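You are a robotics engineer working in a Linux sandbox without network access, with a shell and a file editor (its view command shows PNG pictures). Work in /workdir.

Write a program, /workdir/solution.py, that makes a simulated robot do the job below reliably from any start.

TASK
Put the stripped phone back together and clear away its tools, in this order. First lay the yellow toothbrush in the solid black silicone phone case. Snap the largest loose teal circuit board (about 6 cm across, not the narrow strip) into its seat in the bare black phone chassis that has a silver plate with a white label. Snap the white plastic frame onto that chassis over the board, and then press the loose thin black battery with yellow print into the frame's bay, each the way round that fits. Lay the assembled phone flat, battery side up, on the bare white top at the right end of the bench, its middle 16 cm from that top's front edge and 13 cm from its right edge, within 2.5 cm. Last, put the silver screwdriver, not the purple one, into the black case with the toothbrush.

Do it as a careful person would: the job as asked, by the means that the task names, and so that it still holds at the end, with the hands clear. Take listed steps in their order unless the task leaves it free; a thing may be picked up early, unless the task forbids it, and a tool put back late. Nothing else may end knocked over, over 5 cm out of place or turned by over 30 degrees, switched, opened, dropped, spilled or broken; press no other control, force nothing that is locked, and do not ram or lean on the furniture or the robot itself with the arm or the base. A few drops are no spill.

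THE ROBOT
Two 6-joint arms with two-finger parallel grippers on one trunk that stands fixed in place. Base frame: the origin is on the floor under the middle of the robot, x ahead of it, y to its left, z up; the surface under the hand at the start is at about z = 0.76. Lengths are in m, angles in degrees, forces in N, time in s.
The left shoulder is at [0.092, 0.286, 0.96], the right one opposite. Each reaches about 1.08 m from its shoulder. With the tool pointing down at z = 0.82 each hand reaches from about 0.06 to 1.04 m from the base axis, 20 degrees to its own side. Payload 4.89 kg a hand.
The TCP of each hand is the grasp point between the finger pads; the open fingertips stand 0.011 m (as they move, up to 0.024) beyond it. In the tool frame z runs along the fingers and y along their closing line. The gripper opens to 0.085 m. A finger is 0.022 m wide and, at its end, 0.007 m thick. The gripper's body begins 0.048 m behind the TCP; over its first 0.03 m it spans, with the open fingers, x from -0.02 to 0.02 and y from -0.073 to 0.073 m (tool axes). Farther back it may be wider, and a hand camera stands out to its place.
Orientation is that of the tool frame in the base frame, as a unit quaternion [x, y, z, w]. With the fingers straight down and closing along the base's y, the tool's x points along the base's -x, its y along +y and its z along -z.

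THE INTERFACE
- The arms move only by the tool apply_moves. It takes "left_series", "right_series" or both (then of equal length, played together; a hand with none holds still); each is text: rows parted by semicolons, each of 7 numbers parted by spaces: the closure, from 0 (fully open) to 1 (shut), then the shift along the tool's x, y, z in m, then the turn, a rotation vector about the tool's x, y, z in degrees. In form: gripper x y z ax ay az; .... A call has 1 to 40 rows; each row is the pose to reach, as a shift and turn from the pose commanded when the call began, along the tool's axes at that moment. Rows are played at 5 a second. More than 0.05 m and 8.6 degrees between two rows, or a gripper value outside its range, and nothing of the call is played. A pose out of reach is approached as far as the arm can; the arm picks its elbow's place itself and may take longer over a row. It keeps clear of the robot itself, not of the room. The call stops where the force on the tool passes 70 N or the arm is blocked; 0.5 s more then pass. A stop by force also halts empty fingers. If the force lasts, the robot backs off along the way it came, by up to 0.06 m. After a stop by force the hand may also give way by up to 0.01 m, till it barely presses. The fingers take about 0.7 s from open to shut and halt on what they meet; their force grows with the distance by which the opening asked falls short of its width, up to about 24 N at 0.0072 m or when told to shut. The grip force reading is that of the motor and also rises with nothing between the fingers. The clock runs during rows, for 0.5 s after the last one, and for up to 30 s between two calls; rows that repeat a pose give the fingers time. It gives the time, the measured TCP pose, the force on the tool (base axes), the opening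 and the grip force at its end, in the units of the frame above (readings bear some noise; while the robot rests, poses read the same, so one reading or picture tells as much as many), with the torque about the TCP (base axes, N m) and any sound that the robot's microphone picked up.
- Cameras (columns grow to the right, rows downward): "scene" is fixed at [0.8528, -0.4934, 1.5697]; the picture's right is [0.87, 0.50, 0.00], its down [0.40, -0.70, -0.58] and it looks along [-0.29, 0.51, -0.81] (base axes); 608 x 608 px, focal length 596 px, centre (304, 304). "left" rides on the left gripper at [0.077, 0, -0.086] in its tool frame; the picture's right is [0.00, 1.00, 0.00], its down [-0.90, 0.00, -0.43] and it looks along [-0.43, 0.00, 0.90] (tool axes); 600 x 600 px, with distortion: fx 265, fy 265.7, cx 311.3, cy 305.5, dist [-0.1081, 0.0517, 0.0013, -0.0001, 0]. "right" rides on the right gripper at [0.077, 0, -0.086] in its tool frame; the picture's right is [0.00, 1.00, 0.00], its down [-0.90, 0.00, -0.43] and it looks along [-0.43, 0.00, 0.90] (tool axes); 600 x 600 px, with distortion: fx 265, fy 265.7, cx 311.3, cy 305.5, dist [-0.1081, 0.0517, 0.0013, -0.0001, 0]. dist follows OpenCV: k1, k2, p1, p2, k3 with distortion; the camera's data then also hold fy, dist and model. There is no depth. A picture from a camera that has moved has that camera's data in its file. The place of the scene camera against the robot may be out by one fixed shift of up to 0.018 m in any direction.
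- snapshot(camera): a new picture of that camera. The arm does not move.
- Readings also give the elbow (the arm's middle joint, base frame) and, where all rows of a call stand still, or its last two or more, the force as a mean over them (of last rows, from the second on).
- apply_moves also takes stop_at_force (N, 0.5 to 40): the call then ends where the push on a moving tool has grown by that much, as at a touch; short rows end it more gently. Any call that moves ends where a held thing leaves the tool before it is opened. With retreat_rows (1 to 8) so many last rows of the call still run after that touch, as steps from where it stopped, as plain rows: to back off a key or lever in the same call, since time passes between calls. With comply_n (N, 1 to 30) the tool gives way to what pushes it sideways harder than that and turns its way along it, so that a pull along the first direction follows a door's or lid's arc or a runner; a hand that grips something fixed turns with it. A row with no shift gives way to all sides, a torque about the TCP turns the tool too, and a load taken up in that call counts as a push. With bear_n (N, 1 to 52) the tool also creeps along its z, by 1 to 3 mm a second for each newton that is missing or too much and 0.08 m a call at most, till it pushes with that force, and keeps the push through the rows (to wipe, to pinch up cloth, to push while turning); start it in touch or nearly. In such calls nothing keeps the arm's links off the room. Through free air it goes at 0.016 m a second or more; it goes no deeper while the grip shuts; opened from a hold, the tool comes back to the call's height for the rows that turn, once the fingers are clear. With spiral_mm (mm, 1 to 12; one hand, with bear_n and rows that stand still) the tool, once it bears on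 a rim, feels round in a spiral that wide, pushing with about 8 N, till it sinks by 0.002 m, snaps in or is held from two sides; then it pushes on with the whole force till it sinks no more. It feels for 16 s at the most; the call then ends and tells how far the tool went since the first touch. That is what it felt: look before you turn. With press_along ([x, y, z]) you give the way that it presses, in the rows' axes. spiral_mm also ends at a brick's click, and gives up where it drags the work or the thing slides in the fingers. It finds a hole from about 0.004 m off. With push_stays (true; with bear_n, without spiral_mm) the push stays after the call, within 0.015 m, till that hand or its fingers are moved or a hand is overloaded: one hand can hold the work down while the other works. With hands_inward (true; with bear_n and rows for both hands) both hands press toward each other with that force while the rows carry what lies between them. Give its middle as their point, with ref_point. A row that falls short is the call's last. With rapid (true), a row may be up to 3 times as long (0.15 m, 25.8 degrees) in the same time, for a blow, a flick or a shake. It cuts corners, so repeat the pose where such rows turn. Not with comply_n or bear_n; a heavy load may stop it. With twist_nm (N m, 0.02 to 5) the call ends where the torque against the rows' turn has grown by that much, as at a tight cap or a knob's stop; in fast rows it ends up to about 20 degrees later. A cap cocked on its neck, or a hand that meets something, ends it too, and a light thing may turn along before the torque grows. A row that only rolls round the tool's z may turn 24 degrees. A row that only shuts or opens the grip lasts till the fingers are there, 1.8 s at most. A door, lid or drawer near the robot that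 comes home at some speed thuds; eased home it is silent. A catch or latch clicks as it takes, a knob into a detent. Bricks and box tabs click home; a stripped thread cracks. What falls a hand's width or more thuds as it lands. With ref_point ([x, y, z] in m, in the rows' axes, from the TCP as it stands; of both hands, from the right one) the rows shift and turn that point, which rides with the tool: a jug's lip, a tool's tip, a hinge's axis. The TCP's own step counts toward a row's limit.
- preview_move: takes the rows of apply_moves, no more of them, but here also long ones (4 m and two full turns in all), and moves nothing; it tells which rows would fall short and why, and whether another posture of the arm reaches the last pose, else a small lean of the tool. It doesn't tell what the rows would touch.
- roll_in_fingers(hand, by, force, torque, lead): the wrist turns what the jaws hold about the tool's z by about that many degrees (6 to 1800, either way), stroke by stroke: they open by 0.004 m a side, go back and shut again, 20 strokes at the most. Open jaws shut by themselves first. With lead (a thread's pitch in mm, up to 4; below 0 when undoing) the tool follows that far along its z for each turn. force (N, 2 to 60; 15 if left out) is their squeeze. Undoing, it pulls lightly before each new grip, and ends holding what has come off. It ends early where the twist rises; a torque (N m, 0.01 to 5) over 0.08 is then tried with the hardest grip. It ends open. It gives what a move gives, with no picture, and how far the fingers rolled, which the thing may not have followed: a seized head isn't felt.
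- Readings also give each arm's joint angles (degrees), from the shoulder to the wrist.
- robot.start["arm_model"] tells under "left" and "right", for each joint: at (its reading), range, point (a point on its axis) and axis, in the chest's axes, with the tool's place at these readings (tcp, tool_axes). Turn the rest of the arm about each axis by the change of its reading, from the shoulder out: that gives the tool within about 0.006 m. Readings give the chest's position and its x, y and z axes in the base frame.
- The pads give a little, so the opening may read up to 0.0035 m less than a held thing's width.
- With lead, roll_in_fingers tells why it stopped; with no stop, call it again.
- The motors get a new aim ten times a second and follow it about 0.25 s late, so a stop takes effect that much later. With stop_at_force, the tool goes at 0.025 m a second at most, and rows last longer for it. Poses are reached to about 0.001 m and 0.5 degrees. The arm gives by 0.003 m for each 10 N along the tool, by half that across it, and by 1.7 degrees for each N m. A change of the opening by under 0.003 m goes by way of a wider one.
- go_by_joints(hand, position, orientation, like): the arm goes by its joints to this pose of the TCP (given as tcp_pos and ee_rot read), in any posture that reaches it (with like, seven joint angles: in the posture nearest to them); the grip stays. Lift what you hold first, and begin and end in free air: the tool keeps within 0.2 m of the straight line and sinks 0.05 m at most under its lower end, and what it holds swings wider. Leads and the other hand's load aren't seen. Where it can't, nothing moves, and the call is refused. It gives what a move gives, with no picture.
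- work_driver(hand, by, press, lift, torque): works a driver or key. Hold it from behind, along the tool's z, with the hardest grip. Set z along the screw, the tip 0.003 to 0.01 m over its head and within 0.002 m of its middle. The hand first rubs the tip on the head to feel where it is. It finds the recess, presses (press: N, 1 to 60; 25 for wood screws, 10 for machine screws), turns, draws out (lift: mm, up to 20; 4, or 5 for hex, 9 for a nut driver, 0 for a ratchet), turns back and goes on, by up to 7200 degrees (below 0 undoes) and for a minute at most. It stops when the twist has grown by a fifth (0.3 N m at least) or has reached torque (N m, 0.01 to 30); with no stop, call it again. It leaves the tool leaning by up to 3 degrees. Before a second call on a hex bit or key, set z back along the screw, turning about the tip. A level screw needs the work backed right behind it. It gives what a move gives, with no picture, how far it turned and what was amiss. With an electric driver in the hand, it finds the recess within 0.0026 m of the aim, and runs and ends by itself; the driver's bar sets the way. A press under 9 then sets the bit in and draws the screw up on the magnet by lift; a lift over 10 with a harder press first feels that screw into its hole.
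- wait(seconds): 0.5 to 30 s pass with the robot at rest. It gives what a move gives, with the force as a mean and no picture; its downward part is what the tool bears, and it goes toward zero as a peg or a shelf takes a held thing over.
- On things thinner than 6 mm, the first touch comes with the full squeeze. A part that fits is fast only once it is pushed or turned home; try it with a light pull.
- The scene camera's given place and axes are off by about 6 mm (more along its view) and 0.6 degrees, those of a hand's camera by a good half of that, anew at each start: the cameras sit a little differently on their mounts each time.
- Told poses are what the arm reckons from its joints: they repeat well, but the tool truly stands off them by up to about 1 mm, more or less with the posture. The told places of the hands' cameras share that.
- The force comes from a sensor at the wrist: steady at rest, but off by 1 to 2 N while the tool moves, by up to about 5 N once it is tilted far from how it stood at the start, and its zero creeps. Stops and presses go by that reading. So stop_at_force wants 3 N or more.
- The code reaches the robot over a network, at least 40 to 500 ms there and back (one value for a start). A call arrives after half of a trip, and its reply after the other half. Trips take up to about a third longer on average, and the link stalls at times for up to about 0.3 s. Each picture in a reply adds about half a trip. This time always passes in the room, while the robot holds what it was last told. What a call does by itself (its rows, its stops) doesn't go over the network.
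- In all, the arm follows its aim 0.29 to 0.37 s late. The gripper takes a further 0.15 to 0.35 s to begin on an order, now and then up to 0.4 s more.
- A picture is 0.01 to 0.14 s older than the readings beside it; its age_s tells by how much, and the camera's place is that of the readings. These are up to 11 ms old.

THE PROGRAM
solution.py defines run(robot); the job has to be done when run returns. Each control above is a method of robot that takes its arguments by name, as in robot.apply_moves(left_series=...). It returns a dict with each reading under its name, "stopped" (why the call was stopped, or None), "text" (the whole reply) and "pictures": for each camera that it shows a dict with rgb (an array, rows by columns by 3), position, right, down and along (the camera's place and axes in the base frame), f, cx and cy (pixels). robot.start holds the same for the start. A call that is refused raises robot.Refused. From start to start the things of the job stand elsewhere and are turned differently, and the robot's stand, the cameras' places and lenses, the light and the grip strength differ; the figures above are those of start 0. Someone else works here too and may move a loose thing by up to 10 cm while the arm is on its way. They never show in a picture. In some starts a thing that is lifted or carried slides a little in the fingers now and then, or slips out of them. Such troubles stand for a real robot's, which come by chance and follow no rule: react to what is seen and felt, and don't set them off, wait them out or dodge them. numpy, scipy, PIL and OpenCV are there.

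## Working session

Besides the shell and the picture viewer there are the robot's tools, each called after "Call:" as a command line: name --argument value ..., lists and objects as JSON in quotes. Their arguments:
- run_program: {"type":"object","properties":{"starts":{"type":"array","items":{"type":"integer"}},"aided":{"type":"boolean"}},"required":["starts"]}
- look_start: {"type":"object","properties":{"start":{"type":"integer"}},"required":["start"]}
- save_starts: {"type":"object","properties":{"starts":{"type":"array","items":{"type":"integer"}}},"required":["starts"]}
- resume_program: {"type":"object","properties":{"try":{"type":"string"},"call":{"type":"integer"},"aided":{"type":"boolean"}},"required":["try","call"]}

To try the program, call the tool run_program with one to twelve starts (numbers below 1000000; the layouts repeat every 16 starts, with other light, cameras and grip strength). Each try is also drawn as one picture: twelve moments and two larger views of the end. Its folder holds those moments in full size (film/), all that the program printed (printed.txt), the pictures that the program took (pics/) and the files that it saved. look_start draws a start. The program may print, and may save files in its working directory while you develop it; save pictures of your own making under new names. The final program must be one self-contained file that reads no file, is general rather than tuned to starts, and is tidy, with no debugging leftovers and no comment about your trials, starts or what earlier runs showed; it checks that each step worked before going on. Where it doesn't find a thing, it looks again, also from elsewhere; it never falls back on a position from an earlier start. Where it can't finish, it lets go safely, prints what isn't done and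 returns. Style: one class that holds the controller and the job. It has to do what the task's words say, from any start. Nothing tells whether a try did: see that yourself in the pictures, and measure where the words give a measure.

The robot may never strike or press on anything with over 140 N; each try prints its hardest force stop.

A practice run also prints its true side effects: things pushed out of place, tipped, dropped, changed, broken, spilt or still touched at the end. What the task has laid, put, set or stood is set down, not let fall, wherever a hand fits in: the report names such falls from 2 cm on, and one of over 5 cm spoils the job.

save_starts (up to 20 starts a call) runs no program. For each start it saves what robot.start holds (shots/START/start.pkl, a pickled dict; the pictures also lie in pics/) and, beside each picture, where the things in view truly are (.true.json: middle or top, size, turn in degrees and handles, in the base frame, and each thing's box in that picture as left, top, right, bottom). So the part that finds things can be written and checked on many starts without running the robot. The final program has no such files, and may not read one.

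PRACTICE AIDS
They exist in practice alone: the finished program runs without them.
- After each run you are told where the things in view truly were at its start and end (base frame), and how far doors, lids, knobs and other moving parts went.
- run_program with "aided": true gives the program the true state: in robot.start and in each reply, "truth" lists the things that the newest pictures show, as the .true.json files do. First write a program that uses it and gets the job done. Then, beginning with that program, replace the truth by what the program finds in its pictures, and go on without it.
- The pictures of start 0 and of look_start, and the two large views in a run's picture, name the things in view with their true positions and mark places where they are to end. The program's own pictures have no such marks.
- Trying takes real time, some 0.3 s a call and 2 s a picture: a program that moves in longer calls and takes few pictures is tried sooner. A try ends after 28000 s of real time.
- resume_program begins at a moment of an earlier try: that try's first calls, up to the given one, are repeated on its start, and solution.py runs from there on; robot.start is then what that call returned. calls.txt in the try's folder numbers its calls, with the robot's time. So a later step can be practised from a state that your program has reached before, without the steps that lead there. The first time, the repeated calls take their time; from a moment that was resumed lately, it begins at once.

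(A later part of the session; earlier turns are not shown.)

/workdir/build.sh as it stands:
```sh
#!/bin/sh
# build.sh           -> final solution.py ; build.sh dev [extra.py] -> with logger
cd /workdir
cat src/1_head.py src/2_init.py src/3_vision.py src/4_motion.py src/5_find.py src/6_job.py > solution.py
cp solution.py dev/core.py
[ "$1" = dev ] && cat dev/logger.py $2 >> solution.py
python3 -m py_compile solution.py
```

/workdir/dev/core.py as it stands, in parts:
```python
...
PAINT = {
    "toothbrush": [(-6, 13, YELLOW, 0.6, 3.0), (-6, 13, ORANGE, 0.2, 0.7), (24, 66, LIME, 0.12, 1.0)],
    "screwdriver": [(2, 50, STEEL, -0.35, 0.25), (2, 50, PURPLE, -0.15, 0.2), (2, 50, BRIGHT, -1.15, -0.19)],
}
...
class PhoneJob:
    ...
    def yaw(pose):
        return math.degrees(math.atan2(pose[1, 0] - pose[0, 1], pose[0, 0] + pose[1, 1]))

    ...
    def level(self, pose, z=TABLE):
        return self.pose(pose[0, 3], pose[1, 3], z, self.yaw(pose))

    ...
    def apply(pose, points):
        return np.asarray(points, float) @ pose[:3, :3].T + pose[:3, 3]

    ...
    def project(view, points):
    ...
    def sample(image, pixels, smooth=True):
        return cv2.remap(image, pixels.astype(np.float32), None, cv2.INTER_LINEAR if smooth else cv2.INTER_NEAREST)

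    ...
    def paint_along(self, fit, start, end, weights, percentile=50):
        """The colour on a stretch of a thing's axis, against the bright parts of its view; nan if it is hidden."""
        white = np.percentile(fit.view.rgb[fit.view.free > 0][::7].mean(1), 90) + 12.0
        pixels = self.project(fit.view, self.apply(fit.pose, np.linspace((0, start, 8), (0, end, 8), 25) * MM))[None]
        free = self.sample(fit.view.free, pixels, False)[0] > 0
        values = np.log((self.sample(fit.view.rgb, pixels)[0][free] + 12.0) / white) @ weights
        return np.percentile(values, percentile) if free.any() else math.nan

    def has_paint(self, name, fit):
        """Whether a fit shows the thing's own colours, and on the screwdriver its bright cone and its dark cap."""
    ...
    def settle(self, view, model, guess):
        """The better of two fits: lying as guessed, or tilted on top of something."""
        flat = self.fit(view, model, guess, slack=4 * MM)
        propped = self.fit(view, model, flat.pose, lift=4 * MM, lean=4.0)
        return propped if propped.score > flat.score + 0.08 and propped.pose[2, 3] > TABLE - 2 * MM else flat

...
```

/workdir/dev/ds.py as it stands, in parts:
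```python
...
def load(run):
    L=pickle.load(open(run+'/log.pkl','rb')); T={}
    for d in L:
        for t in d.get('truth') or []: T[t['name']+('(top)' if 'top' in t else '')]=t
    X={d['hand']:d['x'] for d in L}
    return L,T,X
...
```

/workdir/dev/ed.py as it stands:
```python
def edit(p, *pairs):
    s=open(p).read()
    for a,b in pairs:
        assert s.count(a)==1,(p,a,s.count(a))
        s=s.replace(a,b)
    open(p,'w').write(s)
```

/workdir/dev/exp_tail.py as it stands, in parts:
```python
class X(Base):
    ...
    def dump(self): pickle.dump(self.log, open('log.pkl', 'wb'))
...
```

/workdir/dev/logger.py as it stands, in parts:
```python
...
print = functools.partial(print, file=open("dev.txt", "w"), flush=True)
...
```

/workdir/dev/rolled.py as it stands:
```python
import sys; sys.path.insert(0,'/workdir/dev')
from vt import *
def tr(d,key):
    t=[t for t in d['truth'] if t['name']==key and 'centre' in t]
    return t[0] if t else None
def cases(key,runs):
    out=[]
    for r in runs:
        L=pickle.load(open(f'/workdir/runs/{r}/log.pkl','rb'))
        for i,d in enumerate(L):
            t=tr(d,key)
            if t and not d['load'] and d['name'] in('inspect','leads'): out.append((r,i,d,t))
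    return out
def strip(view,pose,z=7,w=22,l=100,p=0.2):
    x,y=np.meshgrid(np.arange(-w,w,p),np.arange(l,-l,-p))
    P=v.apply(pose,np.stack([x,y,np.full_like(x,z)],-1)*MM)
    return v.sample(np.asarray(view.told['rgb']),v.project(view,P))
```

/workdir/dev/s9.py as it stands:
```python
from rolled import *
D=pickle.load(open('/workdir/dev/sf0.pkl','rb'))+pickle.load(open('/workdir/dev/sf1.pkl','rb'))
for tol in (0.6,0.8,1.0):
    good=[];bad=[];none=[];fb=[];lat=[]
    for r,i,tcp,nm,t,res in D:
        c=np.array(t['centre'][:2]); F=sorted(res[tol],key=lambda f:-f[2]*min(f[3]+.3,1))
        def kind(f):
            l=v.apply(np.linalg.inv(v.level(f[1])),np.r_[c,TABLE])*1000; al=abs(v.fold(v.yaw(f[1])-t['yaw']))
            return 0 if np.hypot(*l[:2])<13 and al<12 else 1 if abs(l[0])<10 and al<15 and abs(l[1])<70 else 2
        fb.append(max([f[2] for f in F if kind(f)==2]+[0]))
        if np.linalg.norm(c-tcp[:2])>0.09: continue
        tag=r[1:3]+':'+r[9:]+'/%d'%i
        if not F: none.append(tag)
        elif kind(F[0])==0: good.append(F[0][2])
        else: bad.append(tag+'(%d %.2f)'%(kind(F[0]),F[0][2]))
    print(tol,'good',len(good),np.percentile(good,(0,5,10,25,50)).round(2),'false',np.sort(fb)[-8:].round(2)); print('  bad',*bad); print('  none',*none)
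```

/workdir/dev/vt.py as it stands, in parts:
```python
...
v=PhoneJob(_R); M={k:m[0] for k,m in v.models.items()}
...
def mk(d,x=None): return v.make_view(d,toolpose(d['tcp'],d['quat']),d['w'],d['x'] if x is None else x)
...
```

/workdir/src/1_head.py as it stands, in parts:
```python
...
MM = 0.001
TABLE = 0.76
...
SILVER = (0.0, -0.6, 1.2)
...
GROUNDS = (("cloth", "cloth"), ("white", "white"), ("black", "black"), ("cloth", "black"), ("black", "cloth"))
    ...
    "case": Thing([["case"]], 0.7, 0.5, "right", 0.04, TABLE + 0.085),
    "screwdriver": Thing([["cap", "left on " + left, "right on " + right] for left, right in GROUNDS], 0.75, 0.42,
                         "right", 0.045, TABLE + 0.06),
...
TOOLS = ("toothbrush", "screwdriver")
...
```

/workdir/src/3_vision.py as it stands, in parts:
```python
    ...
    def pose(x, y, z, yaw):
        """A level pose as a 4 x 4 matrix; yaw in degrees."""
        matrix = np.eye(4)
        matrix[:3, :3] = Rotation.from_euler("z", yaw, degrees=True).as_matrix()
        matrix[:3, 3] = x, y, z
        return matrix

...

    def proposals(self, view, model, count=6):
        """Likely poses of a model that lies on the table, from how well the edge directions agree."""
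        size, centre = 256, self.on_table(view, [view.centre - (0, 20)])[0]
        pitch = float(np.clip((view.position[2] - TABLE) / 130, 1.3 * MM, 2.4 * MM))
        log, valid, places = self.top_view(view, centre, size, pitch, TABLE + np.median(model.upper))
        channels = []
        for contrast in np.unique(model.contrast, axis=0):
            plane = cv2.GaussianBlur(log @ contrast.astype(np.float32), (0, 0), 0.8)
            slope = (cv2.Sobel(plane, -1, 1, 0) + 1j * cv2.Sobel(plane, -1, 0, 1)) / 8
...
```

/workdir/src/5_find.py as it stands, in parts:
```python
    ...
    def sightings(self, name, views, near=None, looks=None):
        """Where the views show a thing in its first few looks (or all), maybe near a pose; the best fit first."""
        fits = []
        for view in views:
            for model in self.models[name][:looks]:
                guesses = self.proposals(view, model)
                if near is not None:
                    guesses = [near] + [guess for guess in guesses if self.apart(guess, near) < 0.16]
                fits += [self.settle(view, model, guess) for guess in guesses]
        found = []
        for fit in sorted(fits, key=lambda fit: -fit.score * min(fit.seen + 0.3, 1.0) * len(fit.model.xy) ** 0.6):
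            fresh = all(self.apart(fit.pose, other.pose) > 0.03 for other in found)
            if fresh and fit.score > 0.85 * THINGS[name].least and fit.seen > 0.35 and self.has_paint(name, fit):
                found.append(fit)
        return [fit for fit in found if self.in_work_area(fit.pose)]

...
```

```bash
cd /workdir && python3 - <<'EOF'
import sys; sys.path.insert(0,'dev')
from ed import edit
edit('src/1_head.py',('for left, right in GROUNDS], 0.75, 0.42,','for left, right in GROUNDS], 0.8, 0.39,'))
edit('src/5_find.py',('guesses = self.proposals(view, model)','guesses = self.proposals(view, model, 16 if name in TOOLS else 6)'))
edit('src/3_vision.py',('def proposals(self, view, model, count=6):','def proposals(self, view, model, count):'))
EOF
./build.sh && cd dev && cat > s8.py <<'EOF'
from rolled import *
import sys,core
v.in_work_area=lambda p:True
part=int(sys.argv[1])
D=pickle.load(open(f'/workdir/dev/sd{part}.pkl','rb')); out=[]
t0=time.time()
for r,i,d,t,_ in D:
    view=mk(d)
    out.append((r,i,d['tcp'],d['name'],t,{0.8:[(0,f.pose,f.score,f.seen) for f in v.sightings('screwdriver',[view])]}))
pickle.dump(out,open(f'/workdir/dev/sf{part}.pkl','wb')); print((time.time()-t0)/len(D))
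EOF
(OMP_NUM_THREADS=1 timeout 575 python3 s8.py 0 & OMP_NUM_THREADS=1 timeout 575 python3 s8.py 1; wait); sed -i 's/for tol in (0.6,0.8,1.0)/for tol in (0.8,)/; s/al<12 else/al<15 else/' s9.py; python3 s9.py
```

```text
5.766692615022846
5.896161266167959
0.8 good 78 [0.36 0.48 0.51 0.53 0.58] false [0.43 0.44 0.45 0.45 0.46 0.47 0.66 0.69]
  bad 17:3/8(1 0.54) 17:3/64(1 0.56) 19:2/26(1 0.61) 19:4/25(1 0.58) 19:4/26(1 0.76) 20:8/89(2 0.37) 20:8/93(2 0.47) 20:8/99(2 0.44) 17:15/8(1 0.56) 17:15/20(1 0.59) 19:0/26(2 0.45) 19:3/18(1 0.56)
  none
```

```bash
cd /workdir/dev && cat > s14.py <<'EOF'
from rolled import *
D=pickle.load(open('/workdir/dev/sf0.pkl','rb'))+pickle.load(open('/workdir/dev/sf1.pkl','rb'))
out=[]
for r,i,tcp,nm,t,res in D:
    c=np.array(t['centre'][:2]); F=res[0.8]
    tag=r[1:3]+':'+r[9:]+'/%d'%i
    for f in F:
        l=v.apply(np.linalg.inv(v.level(f[1])),np.r_[c,TABLE])*1000
        if (abs(l[0])>10 or abs(l[1])>70) and f[2]>0.42: print('false',tag,np.round(f[1][:2,3],3),round(v.yaw(f[1])),round(f[2],2),round(f[3],2),'rank',[g is f for g in F].index(True))
    if np.linalg.norm(c-tcp[:2])>0.09 or not F: continue
    l=v.apply(np.linalg.inv(v.level(F[0][1])),np.r_[c,TABLE])*1000
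    out.append('%s %.0f,%.0f'%(tag,l[0],l[1]))
print(*out,sep=' | ')
EOF
python3 s14.py
```

```text
false 16:9/14 [0.71  0.203] -90 0.66 0.7 rank 0
false 17:9/14 [ 0.756 -0.117] -51 0.69 1.0 rank 1
false 20:8/93 [ 0.754 -0.201] -89 0.47 1.0 rank 0
false 20:8/99 [ 1.031 -0.018] 138 0.44 0.75 rank 0
false 19:0/8 [ 0.714 -0.018] -39 0.43 1.0 rank 1
false 19:0/26 [0.727 0.   ] 137 0.45 1.0 rank 0
false 20:1/8 [ 0.712 -0.071] -39 0.45 1.0 rank 1
17:11/8 1,-4 | 17:11/13 1,-4 | 17:11/14 0,-5 | 17:11/15 -0,-5 | 17:3/8 -0,-15 | 17:3/14 -2,-3 | 17:3/64 -0,-17 | 17:3/65 -0,-5 | 17:9/8 1,-3 | 17:9/13 1,-6 | 17:9/14 1,-4 | 17:9/15 1,-6 | 17:9/18 1,-4 | 17:9/19 1,-6 | 19:11/8 -0,-5 | 19:11/20 -0,-8 | 19:11/21 -0,-7 | 19:2/8 1,-4 | 19:2/20 1,-5 | 19:2/21 1,-12 | 19:2/22 1,-4 | 19:2/23 0,-4 | 19:2/26 -0,-15 | 19:4/8 1,-4 | 19:4/20 1,-4 | 19:4/21 1,-3 | 19:4/22 0,-4 | 19:4/25 2,-15 | 19:4/26 0,-16 | 19:9/8 1,-8 | 19:9/21 1,-6 | 19:9/22 1,-12 | 19:9/23 1,-3 | 19:9/26 2,-6 | 19:9/27 1,-7 | 20:10/8 1,-3 | 20:10/19 0,-5 | 20:10/69 -1,-4 | 20:8/8 -0,-10 | 20:8/9 -1,-6 | 20:8/89 32,6 | 20:8/90 -4,-3 | 20:8/93 -71,24 | 20:8/94 -4,-1 | 20:8/99 112,254 | 20:8/100 -4,-1 | 17:0/8 1,-4 | 17:0/13 1,-3 | 17:0/14 1,-4 | 17:0/15 0,-6 | 17:0/18 0,-12 | 17:0/19 0,-6 | 17:15/8 -1,-14 | 17:15/13 -1,-9 | 17:15/14 -1,-6 | 17:15/15 -1,-5 | 17:15/16 -1,-6 | 17:15/20 -1,-15 | 17:4/8 1,-3 | 17:4/14 0,-3 | 17:4/18 -2,-8 | 17:4/19 1,-4 | 17:4/25 1,-4 | 19:0/8 1,-10 | 19:0/18 1,-7 | 19:0/19 0,-4 | 19:0/25 1,-4 | 19:0/26 20,16 | 19:0/27 1,-4 | 19:15/8 -0,-5 | 19:15/21 -0,-10 | 19:15/22 -1,-4 | 19:15/23 -1,-7 | 19:15/24 0,-5 | 19:3/8 -0,-10 | 19:3/18 -0,-15 | 19:3/19 -0,-6 | 19:3/20 -0,-5 | 19:3/26 -0,-10 | 19:7/8 2,-7 | 20:1/8 1,-3 | 20:1/9 0,-5 | 20:1/10 0,-3 | 20:1/11 0,-5 | 20:1/12 -0,-5 | 20:1/13 1,-6 | 20:2/8 1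,-5 | 20:2/9 0,-6 | 20:2/89 0,-5 | 20:2/92 1,-7
```

```bash
cd /workdir/dev && cat > s15.py <<'EOF'
from rolled import *
D=pickle.load(open('/workdir/dev/sf0.pkl','rb'))+pickle.load(open('/workdir/dev/sf1.pkl','rb'))
S=pickle.load(open('/workdir/dev/sd0.pkl','rb'))+pickle.load(open('/workdir/dev/sd1.pkl','rb'))
ys=np.arange(-80,81)
def prof(view,pose):
    P=v.apply(pose,np.stack(np.broadcast_arrays(np.array([-1.5,0,1.5])[:,None],ys,7),-1)*MM)
    return np.log(v.sample(view.rgb,v.project(view,P))+12).mean((0,2))
A=[]
for (r,i,tcp,nm,t,res),s in zip(D,S):
    c=np.array(t['centre'][:2]); F=res[0.8]
    if np.linalg.norm(c-tcp[:2])>0.09 or not F: continue
    l=v.apply(np.linalg.inv(v.level(F[0][1])),np.r_[c,TABLE])*1000
    if abs(l[0])<3 and abs(l[1]+5)<2.5:
        p=prof(mk(s[2]),F[0][1]); A.append(p-np.median(p[95:125]))
A=np.array(A); print(len(A))
for y,m,sd in list(zip(ys,np.median(A,0),A.std(0)))[16:148:2]: print('%d:%.2f(%.2f)'%(y,m,sd),end=' ')
EOF
python3 s15.py
```

```text
63
-64:0.26(0.40) -62:0.35(0.40) -60:0.31(0.40) -58:0.29(0.38) -56:0.27(0.33) -54:0.26(0.32) -52:0.30(0.33) -50:0.30(0.34) -48:0.27(0.32) -46:0.22(0.31) -44:0.17(0.30) -42:0.13(0.27) -40:0.15(0.26) -38:0.12(0.26) -36:0.13(0.22) -34:0.23(0.18) -32:0.30(0.15) -30:0.30(0.12) -28:0.32(0.13) -26:0.26(0.15) -24:0.19(0.14) -22:0.21(0.14) -20:0.22(0.16) -18:0.18(0.14) -16:0.11(0.10) -14:0.06(0.10) -12:0.00(0.10) -10:-0.03(0.10) -8:-0.03(0.13) -6:0.13(0.16) -4:0.25(0.14) -2:0.03(0.13) 0:-0.07(0.11) 2:-0.04(0.12) 4:-0.04(0.13) 6:-0.03(0.14) 8:-0.03(0.14) 10:-0.01(0.13) 12:-0.01(0.12) 14:0.00(0.11) 16:0.01(0.11) 18:0.00(0.12) 20:0.00(0.13) 22:0.00(0.10) 24:0.00(0.08) 26:-0.00(0.06) 28:-0.01(0.05) 30:-0.00(0.07) 32:0.00(0.08) 34:0.00(0.08) 36:-0.00(0.07) 38:0.00(0.06) 40:0.00(0.06) 42:0.00(0.06) 44:-0.00(0.06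) 46:-0.03(0.07) 48:-0.07(0.07) 50:-0.10(0.10) 52:-0.22(0.12) 54:-0.45(0.16) 56:-0.56(0.14) 58:-0.54(0.16) 60:-0.60(0.17) 62:-0.43(0.23) 64:-0.31(0.27) 66:-0.27(0.27) 
```

```bash
cd /workdir/dev && cat > s16.py <<'EOF'
from rolled import *
import core
v.in_work_area=lambda p:True
SH=np.array(((-34,.25),(-28,.32),(-20,.2),(-12,0),(-8,-.03),(-4,.25),(0,-.07),(14,0),(48,-.03),(52,-.2),(55,-.55),(60,-.55)))
def align(view,pose):
    ys=np.arange(-34,61); shifts=np.arange(-16,17)
    P=v.apply(pose,np.stack(np.broadcast_arrays(np.array([-1.5,0,1.5])[:,None],np.arange(-50,77),7),-1)*MM)
    px=v.project(view,P); prof=np.log(v.sample(view.rgb,px)+12).mean((0,2)); free=v.sample(view.free,px,False).all(0)
    T=np.interp(ys,*SH.T); R=[]
    for s in shifts:
        w=prof[s+16:s+16+95]; R.append(np.corrcoef(w,T)[0,1] if free[s+16:s+111].all() else -1)
    k=int(np.argmax(R)); return shifts[k],R[k]
part=int(sys.argv[1])
D=pickle.load(open(f'/workdir/dev/sd{part}.pkl','rb')); out=[]
for r,i,d,t,_ in D:
    view=mk(d); F=[]
    for k,m in enumerate(v.models['screwdriver']):
        for j,g in enumerate(v.proposals(view,m,16)):
            f=v.settle(view,m,g)
            if f.score>0.3 and f.seen>0.35 and all(a<v.paint_along(f,*s)<b for *s,a,b in PAINT['screwdriver']):
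                F.append((k,j,f.pose,f.score,f.seen,v.has_paint('screwdriver',f),*align(view,f.pose)))
    out.append((r,i,d['tcp'],d['name'],t,F))
pickle.dump(out,open(f'/workdir/dev/sg{part}.pkl','wb'))
EOF
(OMP_NUM_THREADS=1 timeout 575 python3 s16.py 0 & OMP_NUM_THREADS=1 timeout 575 python3 s16.py 1; wait)
cat > s17.py <<'EOF'
from rolled import *
D=pickle.load(open('/workdir/dev/sg0.pkl','rb'))+pickle.load(open('/workdir/dev/sg1.pkl','rb'))
for thr,useold in ((0.5,0),(0.6,0),(0.7,0),(0.6,1)):
    err=[];fb=[];none=[];bad=[];cor=[]
    for r,i,tcp,nm,t,F in D:
        c=np.array(t['centre'][:2]); tag=r[1:3]+':'+r[9:]+'/%d'%i
        G=sorted([f for f in F if f[7]>thr and (f[5] or not useold)],key=lambda f:-f[3]*f[7]*min(f[4]+.3,1))
        loc=lambda f:v.apply(np.linalg.inv(v.level(f[2])),np.r_[c,TABLE])*1000-(0,f[6]-5,0)
        fb.append(max([f[3] for f in G if abs(loc(f)[0])>10 or abs(loc(f)[1])>70]+[0]))
        if np.linalg.norm(c-tcp[:2])>0.09: continue
        if not G: none.append(tag); continue
        l=loc(G[0])
        if abs(l[0])>6 or abs(l[1])>6: bad.append(tag+'(%.0f,%.0f s%.2f r%.2f)'%(l[0],l[1],G[0][3],G[0][7]))
        else: err.append(l[1]); cor.append((G[0][3],G[0][7]))
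    print(thr,useold,len(err),'along',np.percentile(err,(0,5,50,95,100)).round(1),'score,r',np.percentile(cor,(0,5,25,50),axis=0).T.round(2).tolist(),'false',np.sort(fb)[-6:].round(2)); print('  bad',*bad); print('  none',*none)
EOF
python3 s17.py
```

```text
0.5 0 79 along [-2.2 -1.2  0.5  1.8  4.1] score,r [[0.43, 0.51, 0.54, 0.59], [0.7, 0.78, 0.9, 0.94]] false [0.51 0.51 0.52 0.53 0.53 0.69]
  bad 17:9/14(-32,98 s0.69 r0.86) 19:4/25(2,-10 s0.58 r0.76) 19:4/26(0,-11 s0.76 r0.77) 20:8/89(-79,30 s0.51 r0.81) 20:8/90(-78,26 s0.44 r0.91) 20:8/93(-71,28 s0.52 r0.95) 20:8/94(-4,20 s0.40 r0.91) 20:8/99(-71,25 s0.53 r0.86) 20:8/100(-4,17 s0.47 r0.92) 17:15/13(-1,7 s0.55 r0.82) 19:0/26(1,12 s0.68 r0.69)
  none
0.6 0 79 along [-2.2 -1.2  0.5  1.8  4.1] score,r [[0.43, 0.51, 0.54, 0.59], [0.7, 0.78, 0.9, 0.94]] false [0.51 0.51 0.52 0.53 0.53 0.69]
  bad 17:9/14(-32,98 s0.69 r0.86) 19:4/25(2,-10 s0.58 r0.76) 19:4/26(0,-11 s0.76 r0.77) 20:8/89(-79,30 s0.51 r0.81) 20:8/90(-78,26 s0.44 r0.91) 20:8/93(-71,28 s0.52 r0.95) 20:8/94(-4,20 s0.40 r0.91) 20:8/99(-71,25 s0.53 r0.86) 20:8/100(-4,17 s0.47 r0.92) 17:15/13(-1,7 s0.55 r0.82) 19:0/26(1,12 s0.68 r0.69)
  none
0.7 0 79 along [-2.2 -1.2  0.5  1.8  4.1] score,r [[0.43, 0.51, 0.54, 0.59], [0.7, 0.78, 0.9, 0.94]] false [0.51 0.51 0.52 0.53 0.53 0.69]
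  bad 17:9/14(-32,98 s0.69 r0.86) 19:4/25(2,-10 s0.58 r0.76) 19:4/26(0,-11 s0.76 r0.77) 20:8/89(-79,30 s0.51 r0.81) 20:8/90(-78,26 s0.44 r0.91) 20:8/93(-71,28 s0.52 r0.95) 20:8/94(-4,20 s0.40 r0.91) 20:8/99(-71,25 s0.53 r0.86) 20:8/100(-4,17 s0.47 r0.92) 17:15/13(-1,7 s0.55 r0.82) 19:0/26(1,12 s0.66 r0.70)
  none
0.6 1 78 along [-2.2 -1.2  0.5  1.8  4.1] score,r [[0.48, 0.51, 0.54, 0.59], [0.7, 0.79, 0.9, 0.94]] false [0.43 0.43 0.44 0.45 0.47 0.69]
  bad 17:9/14(-32,98 s0.69 r0.86) 19:11/20(-0,18 s0.31 r0.65) 19:4/25(2,-10 s0.58 r0.76) 19:4/26(0,-11 s0.76 r0.77) 20:8/89(32,2 s0.37 r0.90) 20:8/90(-4,18 s0.36 r0.92) 20:8/93(-71,28 s0.47 r0.95) 20:8/94(-4,20 s0.40 r0.91) 20:8/99(112,249 s0.44 r0.75) 20:8/100(-4,17 s0.47 r0.92) 17:15/13(-1,7 s0.55 r0.82) 19:0/26(-15,18 s0.34 r0.80)
  none
```

```bash
cd /workdir/dev && cat > s17.py <<'EOF'
from rolled import *
D=pickle.load(open('/workdir/dev/sg0.pkl','rb'))+pickle.load(open('/workdir/dev/sg1.pkl','rb'))
for cnt,al in ((6,0),(6,1),(10,1)):
    err=[];fb=[];none=[];bad=[];cor=[]
    for r,i,tcp,nm,t,F in D:
        c=np.array(t['centre'][:2]); tag=r[1:3]+':'+r[9:]+'/%d'%i
        G=sorted([f for f in F if f[5] and f[1]<cnt and f[3]>0.34],key=lambda f:-f[3]*min(f[4]+.3,1))
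        loc=lambda f:v.apply(np.linalg.inv(v.level(f[2])),np.r_[c,TABLE])*1000-(0,f[6]*al*(f[7]>0)-5,0)
        fb.append(max([f[3] for f in G if abs(loc(f)[0])>10 or abs(loc(f)[1])>70]+[0]))
        if np.linalg.norm(c-tcp[:2])>0.09: continue
        if not G: none.append(tag); continue
        l=loc(G[0])
        if abs(l[0])>6 or abs(l[1])>6: bad.append(tag+'(%.0f,%.0f s%.2f)'%(l[0],l[1],G[0][3]))
        else: err.append(l[1]); cor.append((G[0][3],G[0][7]))
    print(cnt,al,len(err),'along',np.percentile(err,(0,5,50,95,100)).round(1),'score',np.percentile(cor,(0,5,25,50),axis=0).T.round(2).tolist()[0],'false',np.sort(fb)[-6:].round(2)); print('  bad',*bad); print('  none',*none)
EOF
python3 s17.py
```

```text
6 0 74 along [-5.4 -4.9 -0.   1.7  2.3] score [0.47, 0.5, 0.53, 0.58] false [0.36 0.36 0.39 0.39 0.42 0.47]
  bad 17:3/8(-0,-10 s0.54) 19:11/20(1,27 s0.37) 19:2/26(-0,-10 s0.61) 19:4/25(2,-9 s0.49) 19:4/26(0,-11 s0.76) 20:8/93(-71,29 s0.47) 17:0/18(0,-7 s0.66) 17:15/8(-1,-9 s0.56) 17:15/20(-0,-11 s0.54) 19:3/18(-0,-10 s0.56)
  none 20:8/89 20:8/90 20:8/94 20:8/99 20:8/100 19:0/26
6 1 79 along [-2.2 -1.2  0.5  1.7  4.8] score [0.47, 0.5, 0.54, 0.58] false [0.36 0.36 0.39 0.39 0.42 0.47]
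  bad 19:11/20(1,27 s0.37) 19:4/25(2,-10 s0.49) 19:4/26(0,-11 s0.76) 20:8/93(-71,28 s0.47) 17:15/13(-1,7 s0.55)
  none 20:8/89 20:8/90 20:8/94 20:8/99 20:8/100 19:0/26
10 1 79 along [-2.2 -1.2  0.5  2.   4.8] score [0.48, 0.51, 0.54, 0.58] false [0.39 0.4  0.43 0.45 0.47 0.68]
  bad 19:11/20(-0,-7 s0.39) 19:4/25(2,-10 s0.50) 19:4/26(0,-11 s0.76) 20:8/93(-71,28 s0.47) 20:8/94(-4,20 s0.40) 17:15/13(-1,7 s0.55) 19:0/26(20,21 s0.45)
  none 20:8/89 20:8/90 20:8/99 20:8/100
```

```bash
cd /workdir && python3 - <<'EOF'
import sys; sys.path.insert(0,'dev')
from ed import edit
edit('src/1_head.py',('for left, right in GROUNDS], 0.8, 0.39,','for left, right in GROUNDS], 0.8, 0.4,'))
edit('src/5_find.py',('guesses = self.proposals(view, model, 16 if name in TOOLS else 6)','guesses = self.proposals(view, model)'))
edit('src/3_vision.py',('def proposals(self, view, model, count):','def proposals(self, view, model, count=6):'))
EOF
./build.sh && cd dev && cat t10.py | head -5 >/dev/null; cat > s18.py <<'EOF'
from rolled import *
import glob
seen=set(); files=sorted(glob.glob('/workdir/runs/0[12]*_start*/log.pkl'),reverse=True); jobs=[]
for f in files:
    s=f.split('start')[1].split('/')[0]
    if s in seen or f.split('/')[-2]<'014': continue
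    seen.add(s); jobs.append((s,f))
for s,f in jobs[int(sys.argv[1])::2]:
    L=pickle.load(open(f,'rb'))
    S=[d for d in L if d['name']=='survey' and d['hand']=='right'][:2]
    if not S or not S[0]['truth']: continue
    t=[tr(d,'silver screwdriver') for d in S if tr(d,'silver screwdriver')][0]
    c=[tr(d,'black silicone case') for d in S if tr(d,'black silicone case')][0]['centre']
    v.corner=v.pose(c[0]-0.241,c[1]-0.285,TABLE,0); views=[mk(d) for d in S]; out=[]
    for looks in (1,None):
        F=v.sightings('screwdriver',views,looks=looks)
        out.append(' '.join(('*' if np.linalg.norm(g.pose[:2,3]-t['centre'][:2])<0.02 else '~' if np.linalg.norm(g.pose[:2,3]-t['centre'][:2])<0.07 else '')+'%.2f'%g.score for g in F[:6]))
    print(s,' || '.join(out),flush=True)
EOF
(OMP_NUM_THREADS=1 timeout 575 python3 s18.py 0 & OMP_NUM_THREADS=1 timeout 575 python3 s18.py 1; wait)
```

```text
2 *0.52 || *0.52
8 *0.54 || *0.54
10 *0.55 || *0.55
1 *0.43 || *0.43
9 *0.66 || *0.66 0.48
7 *0.62 || *0.62
4 *0.59 || *0.59
3 *0.48 || *0.48
15 *0.45 || *0.45
11 *0.52 || *0.52 0.45
0 *0.65 || *0.65
6 *0.61 || *0.61
14 *0.47 || *0.47
5 *0.56 || *0.56
13 *0.47 || *0.47 0.46
12 *0.59 || *0.59
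```

```bash
cd /workdir
./build.sh dev
```

```text
(no output)
```

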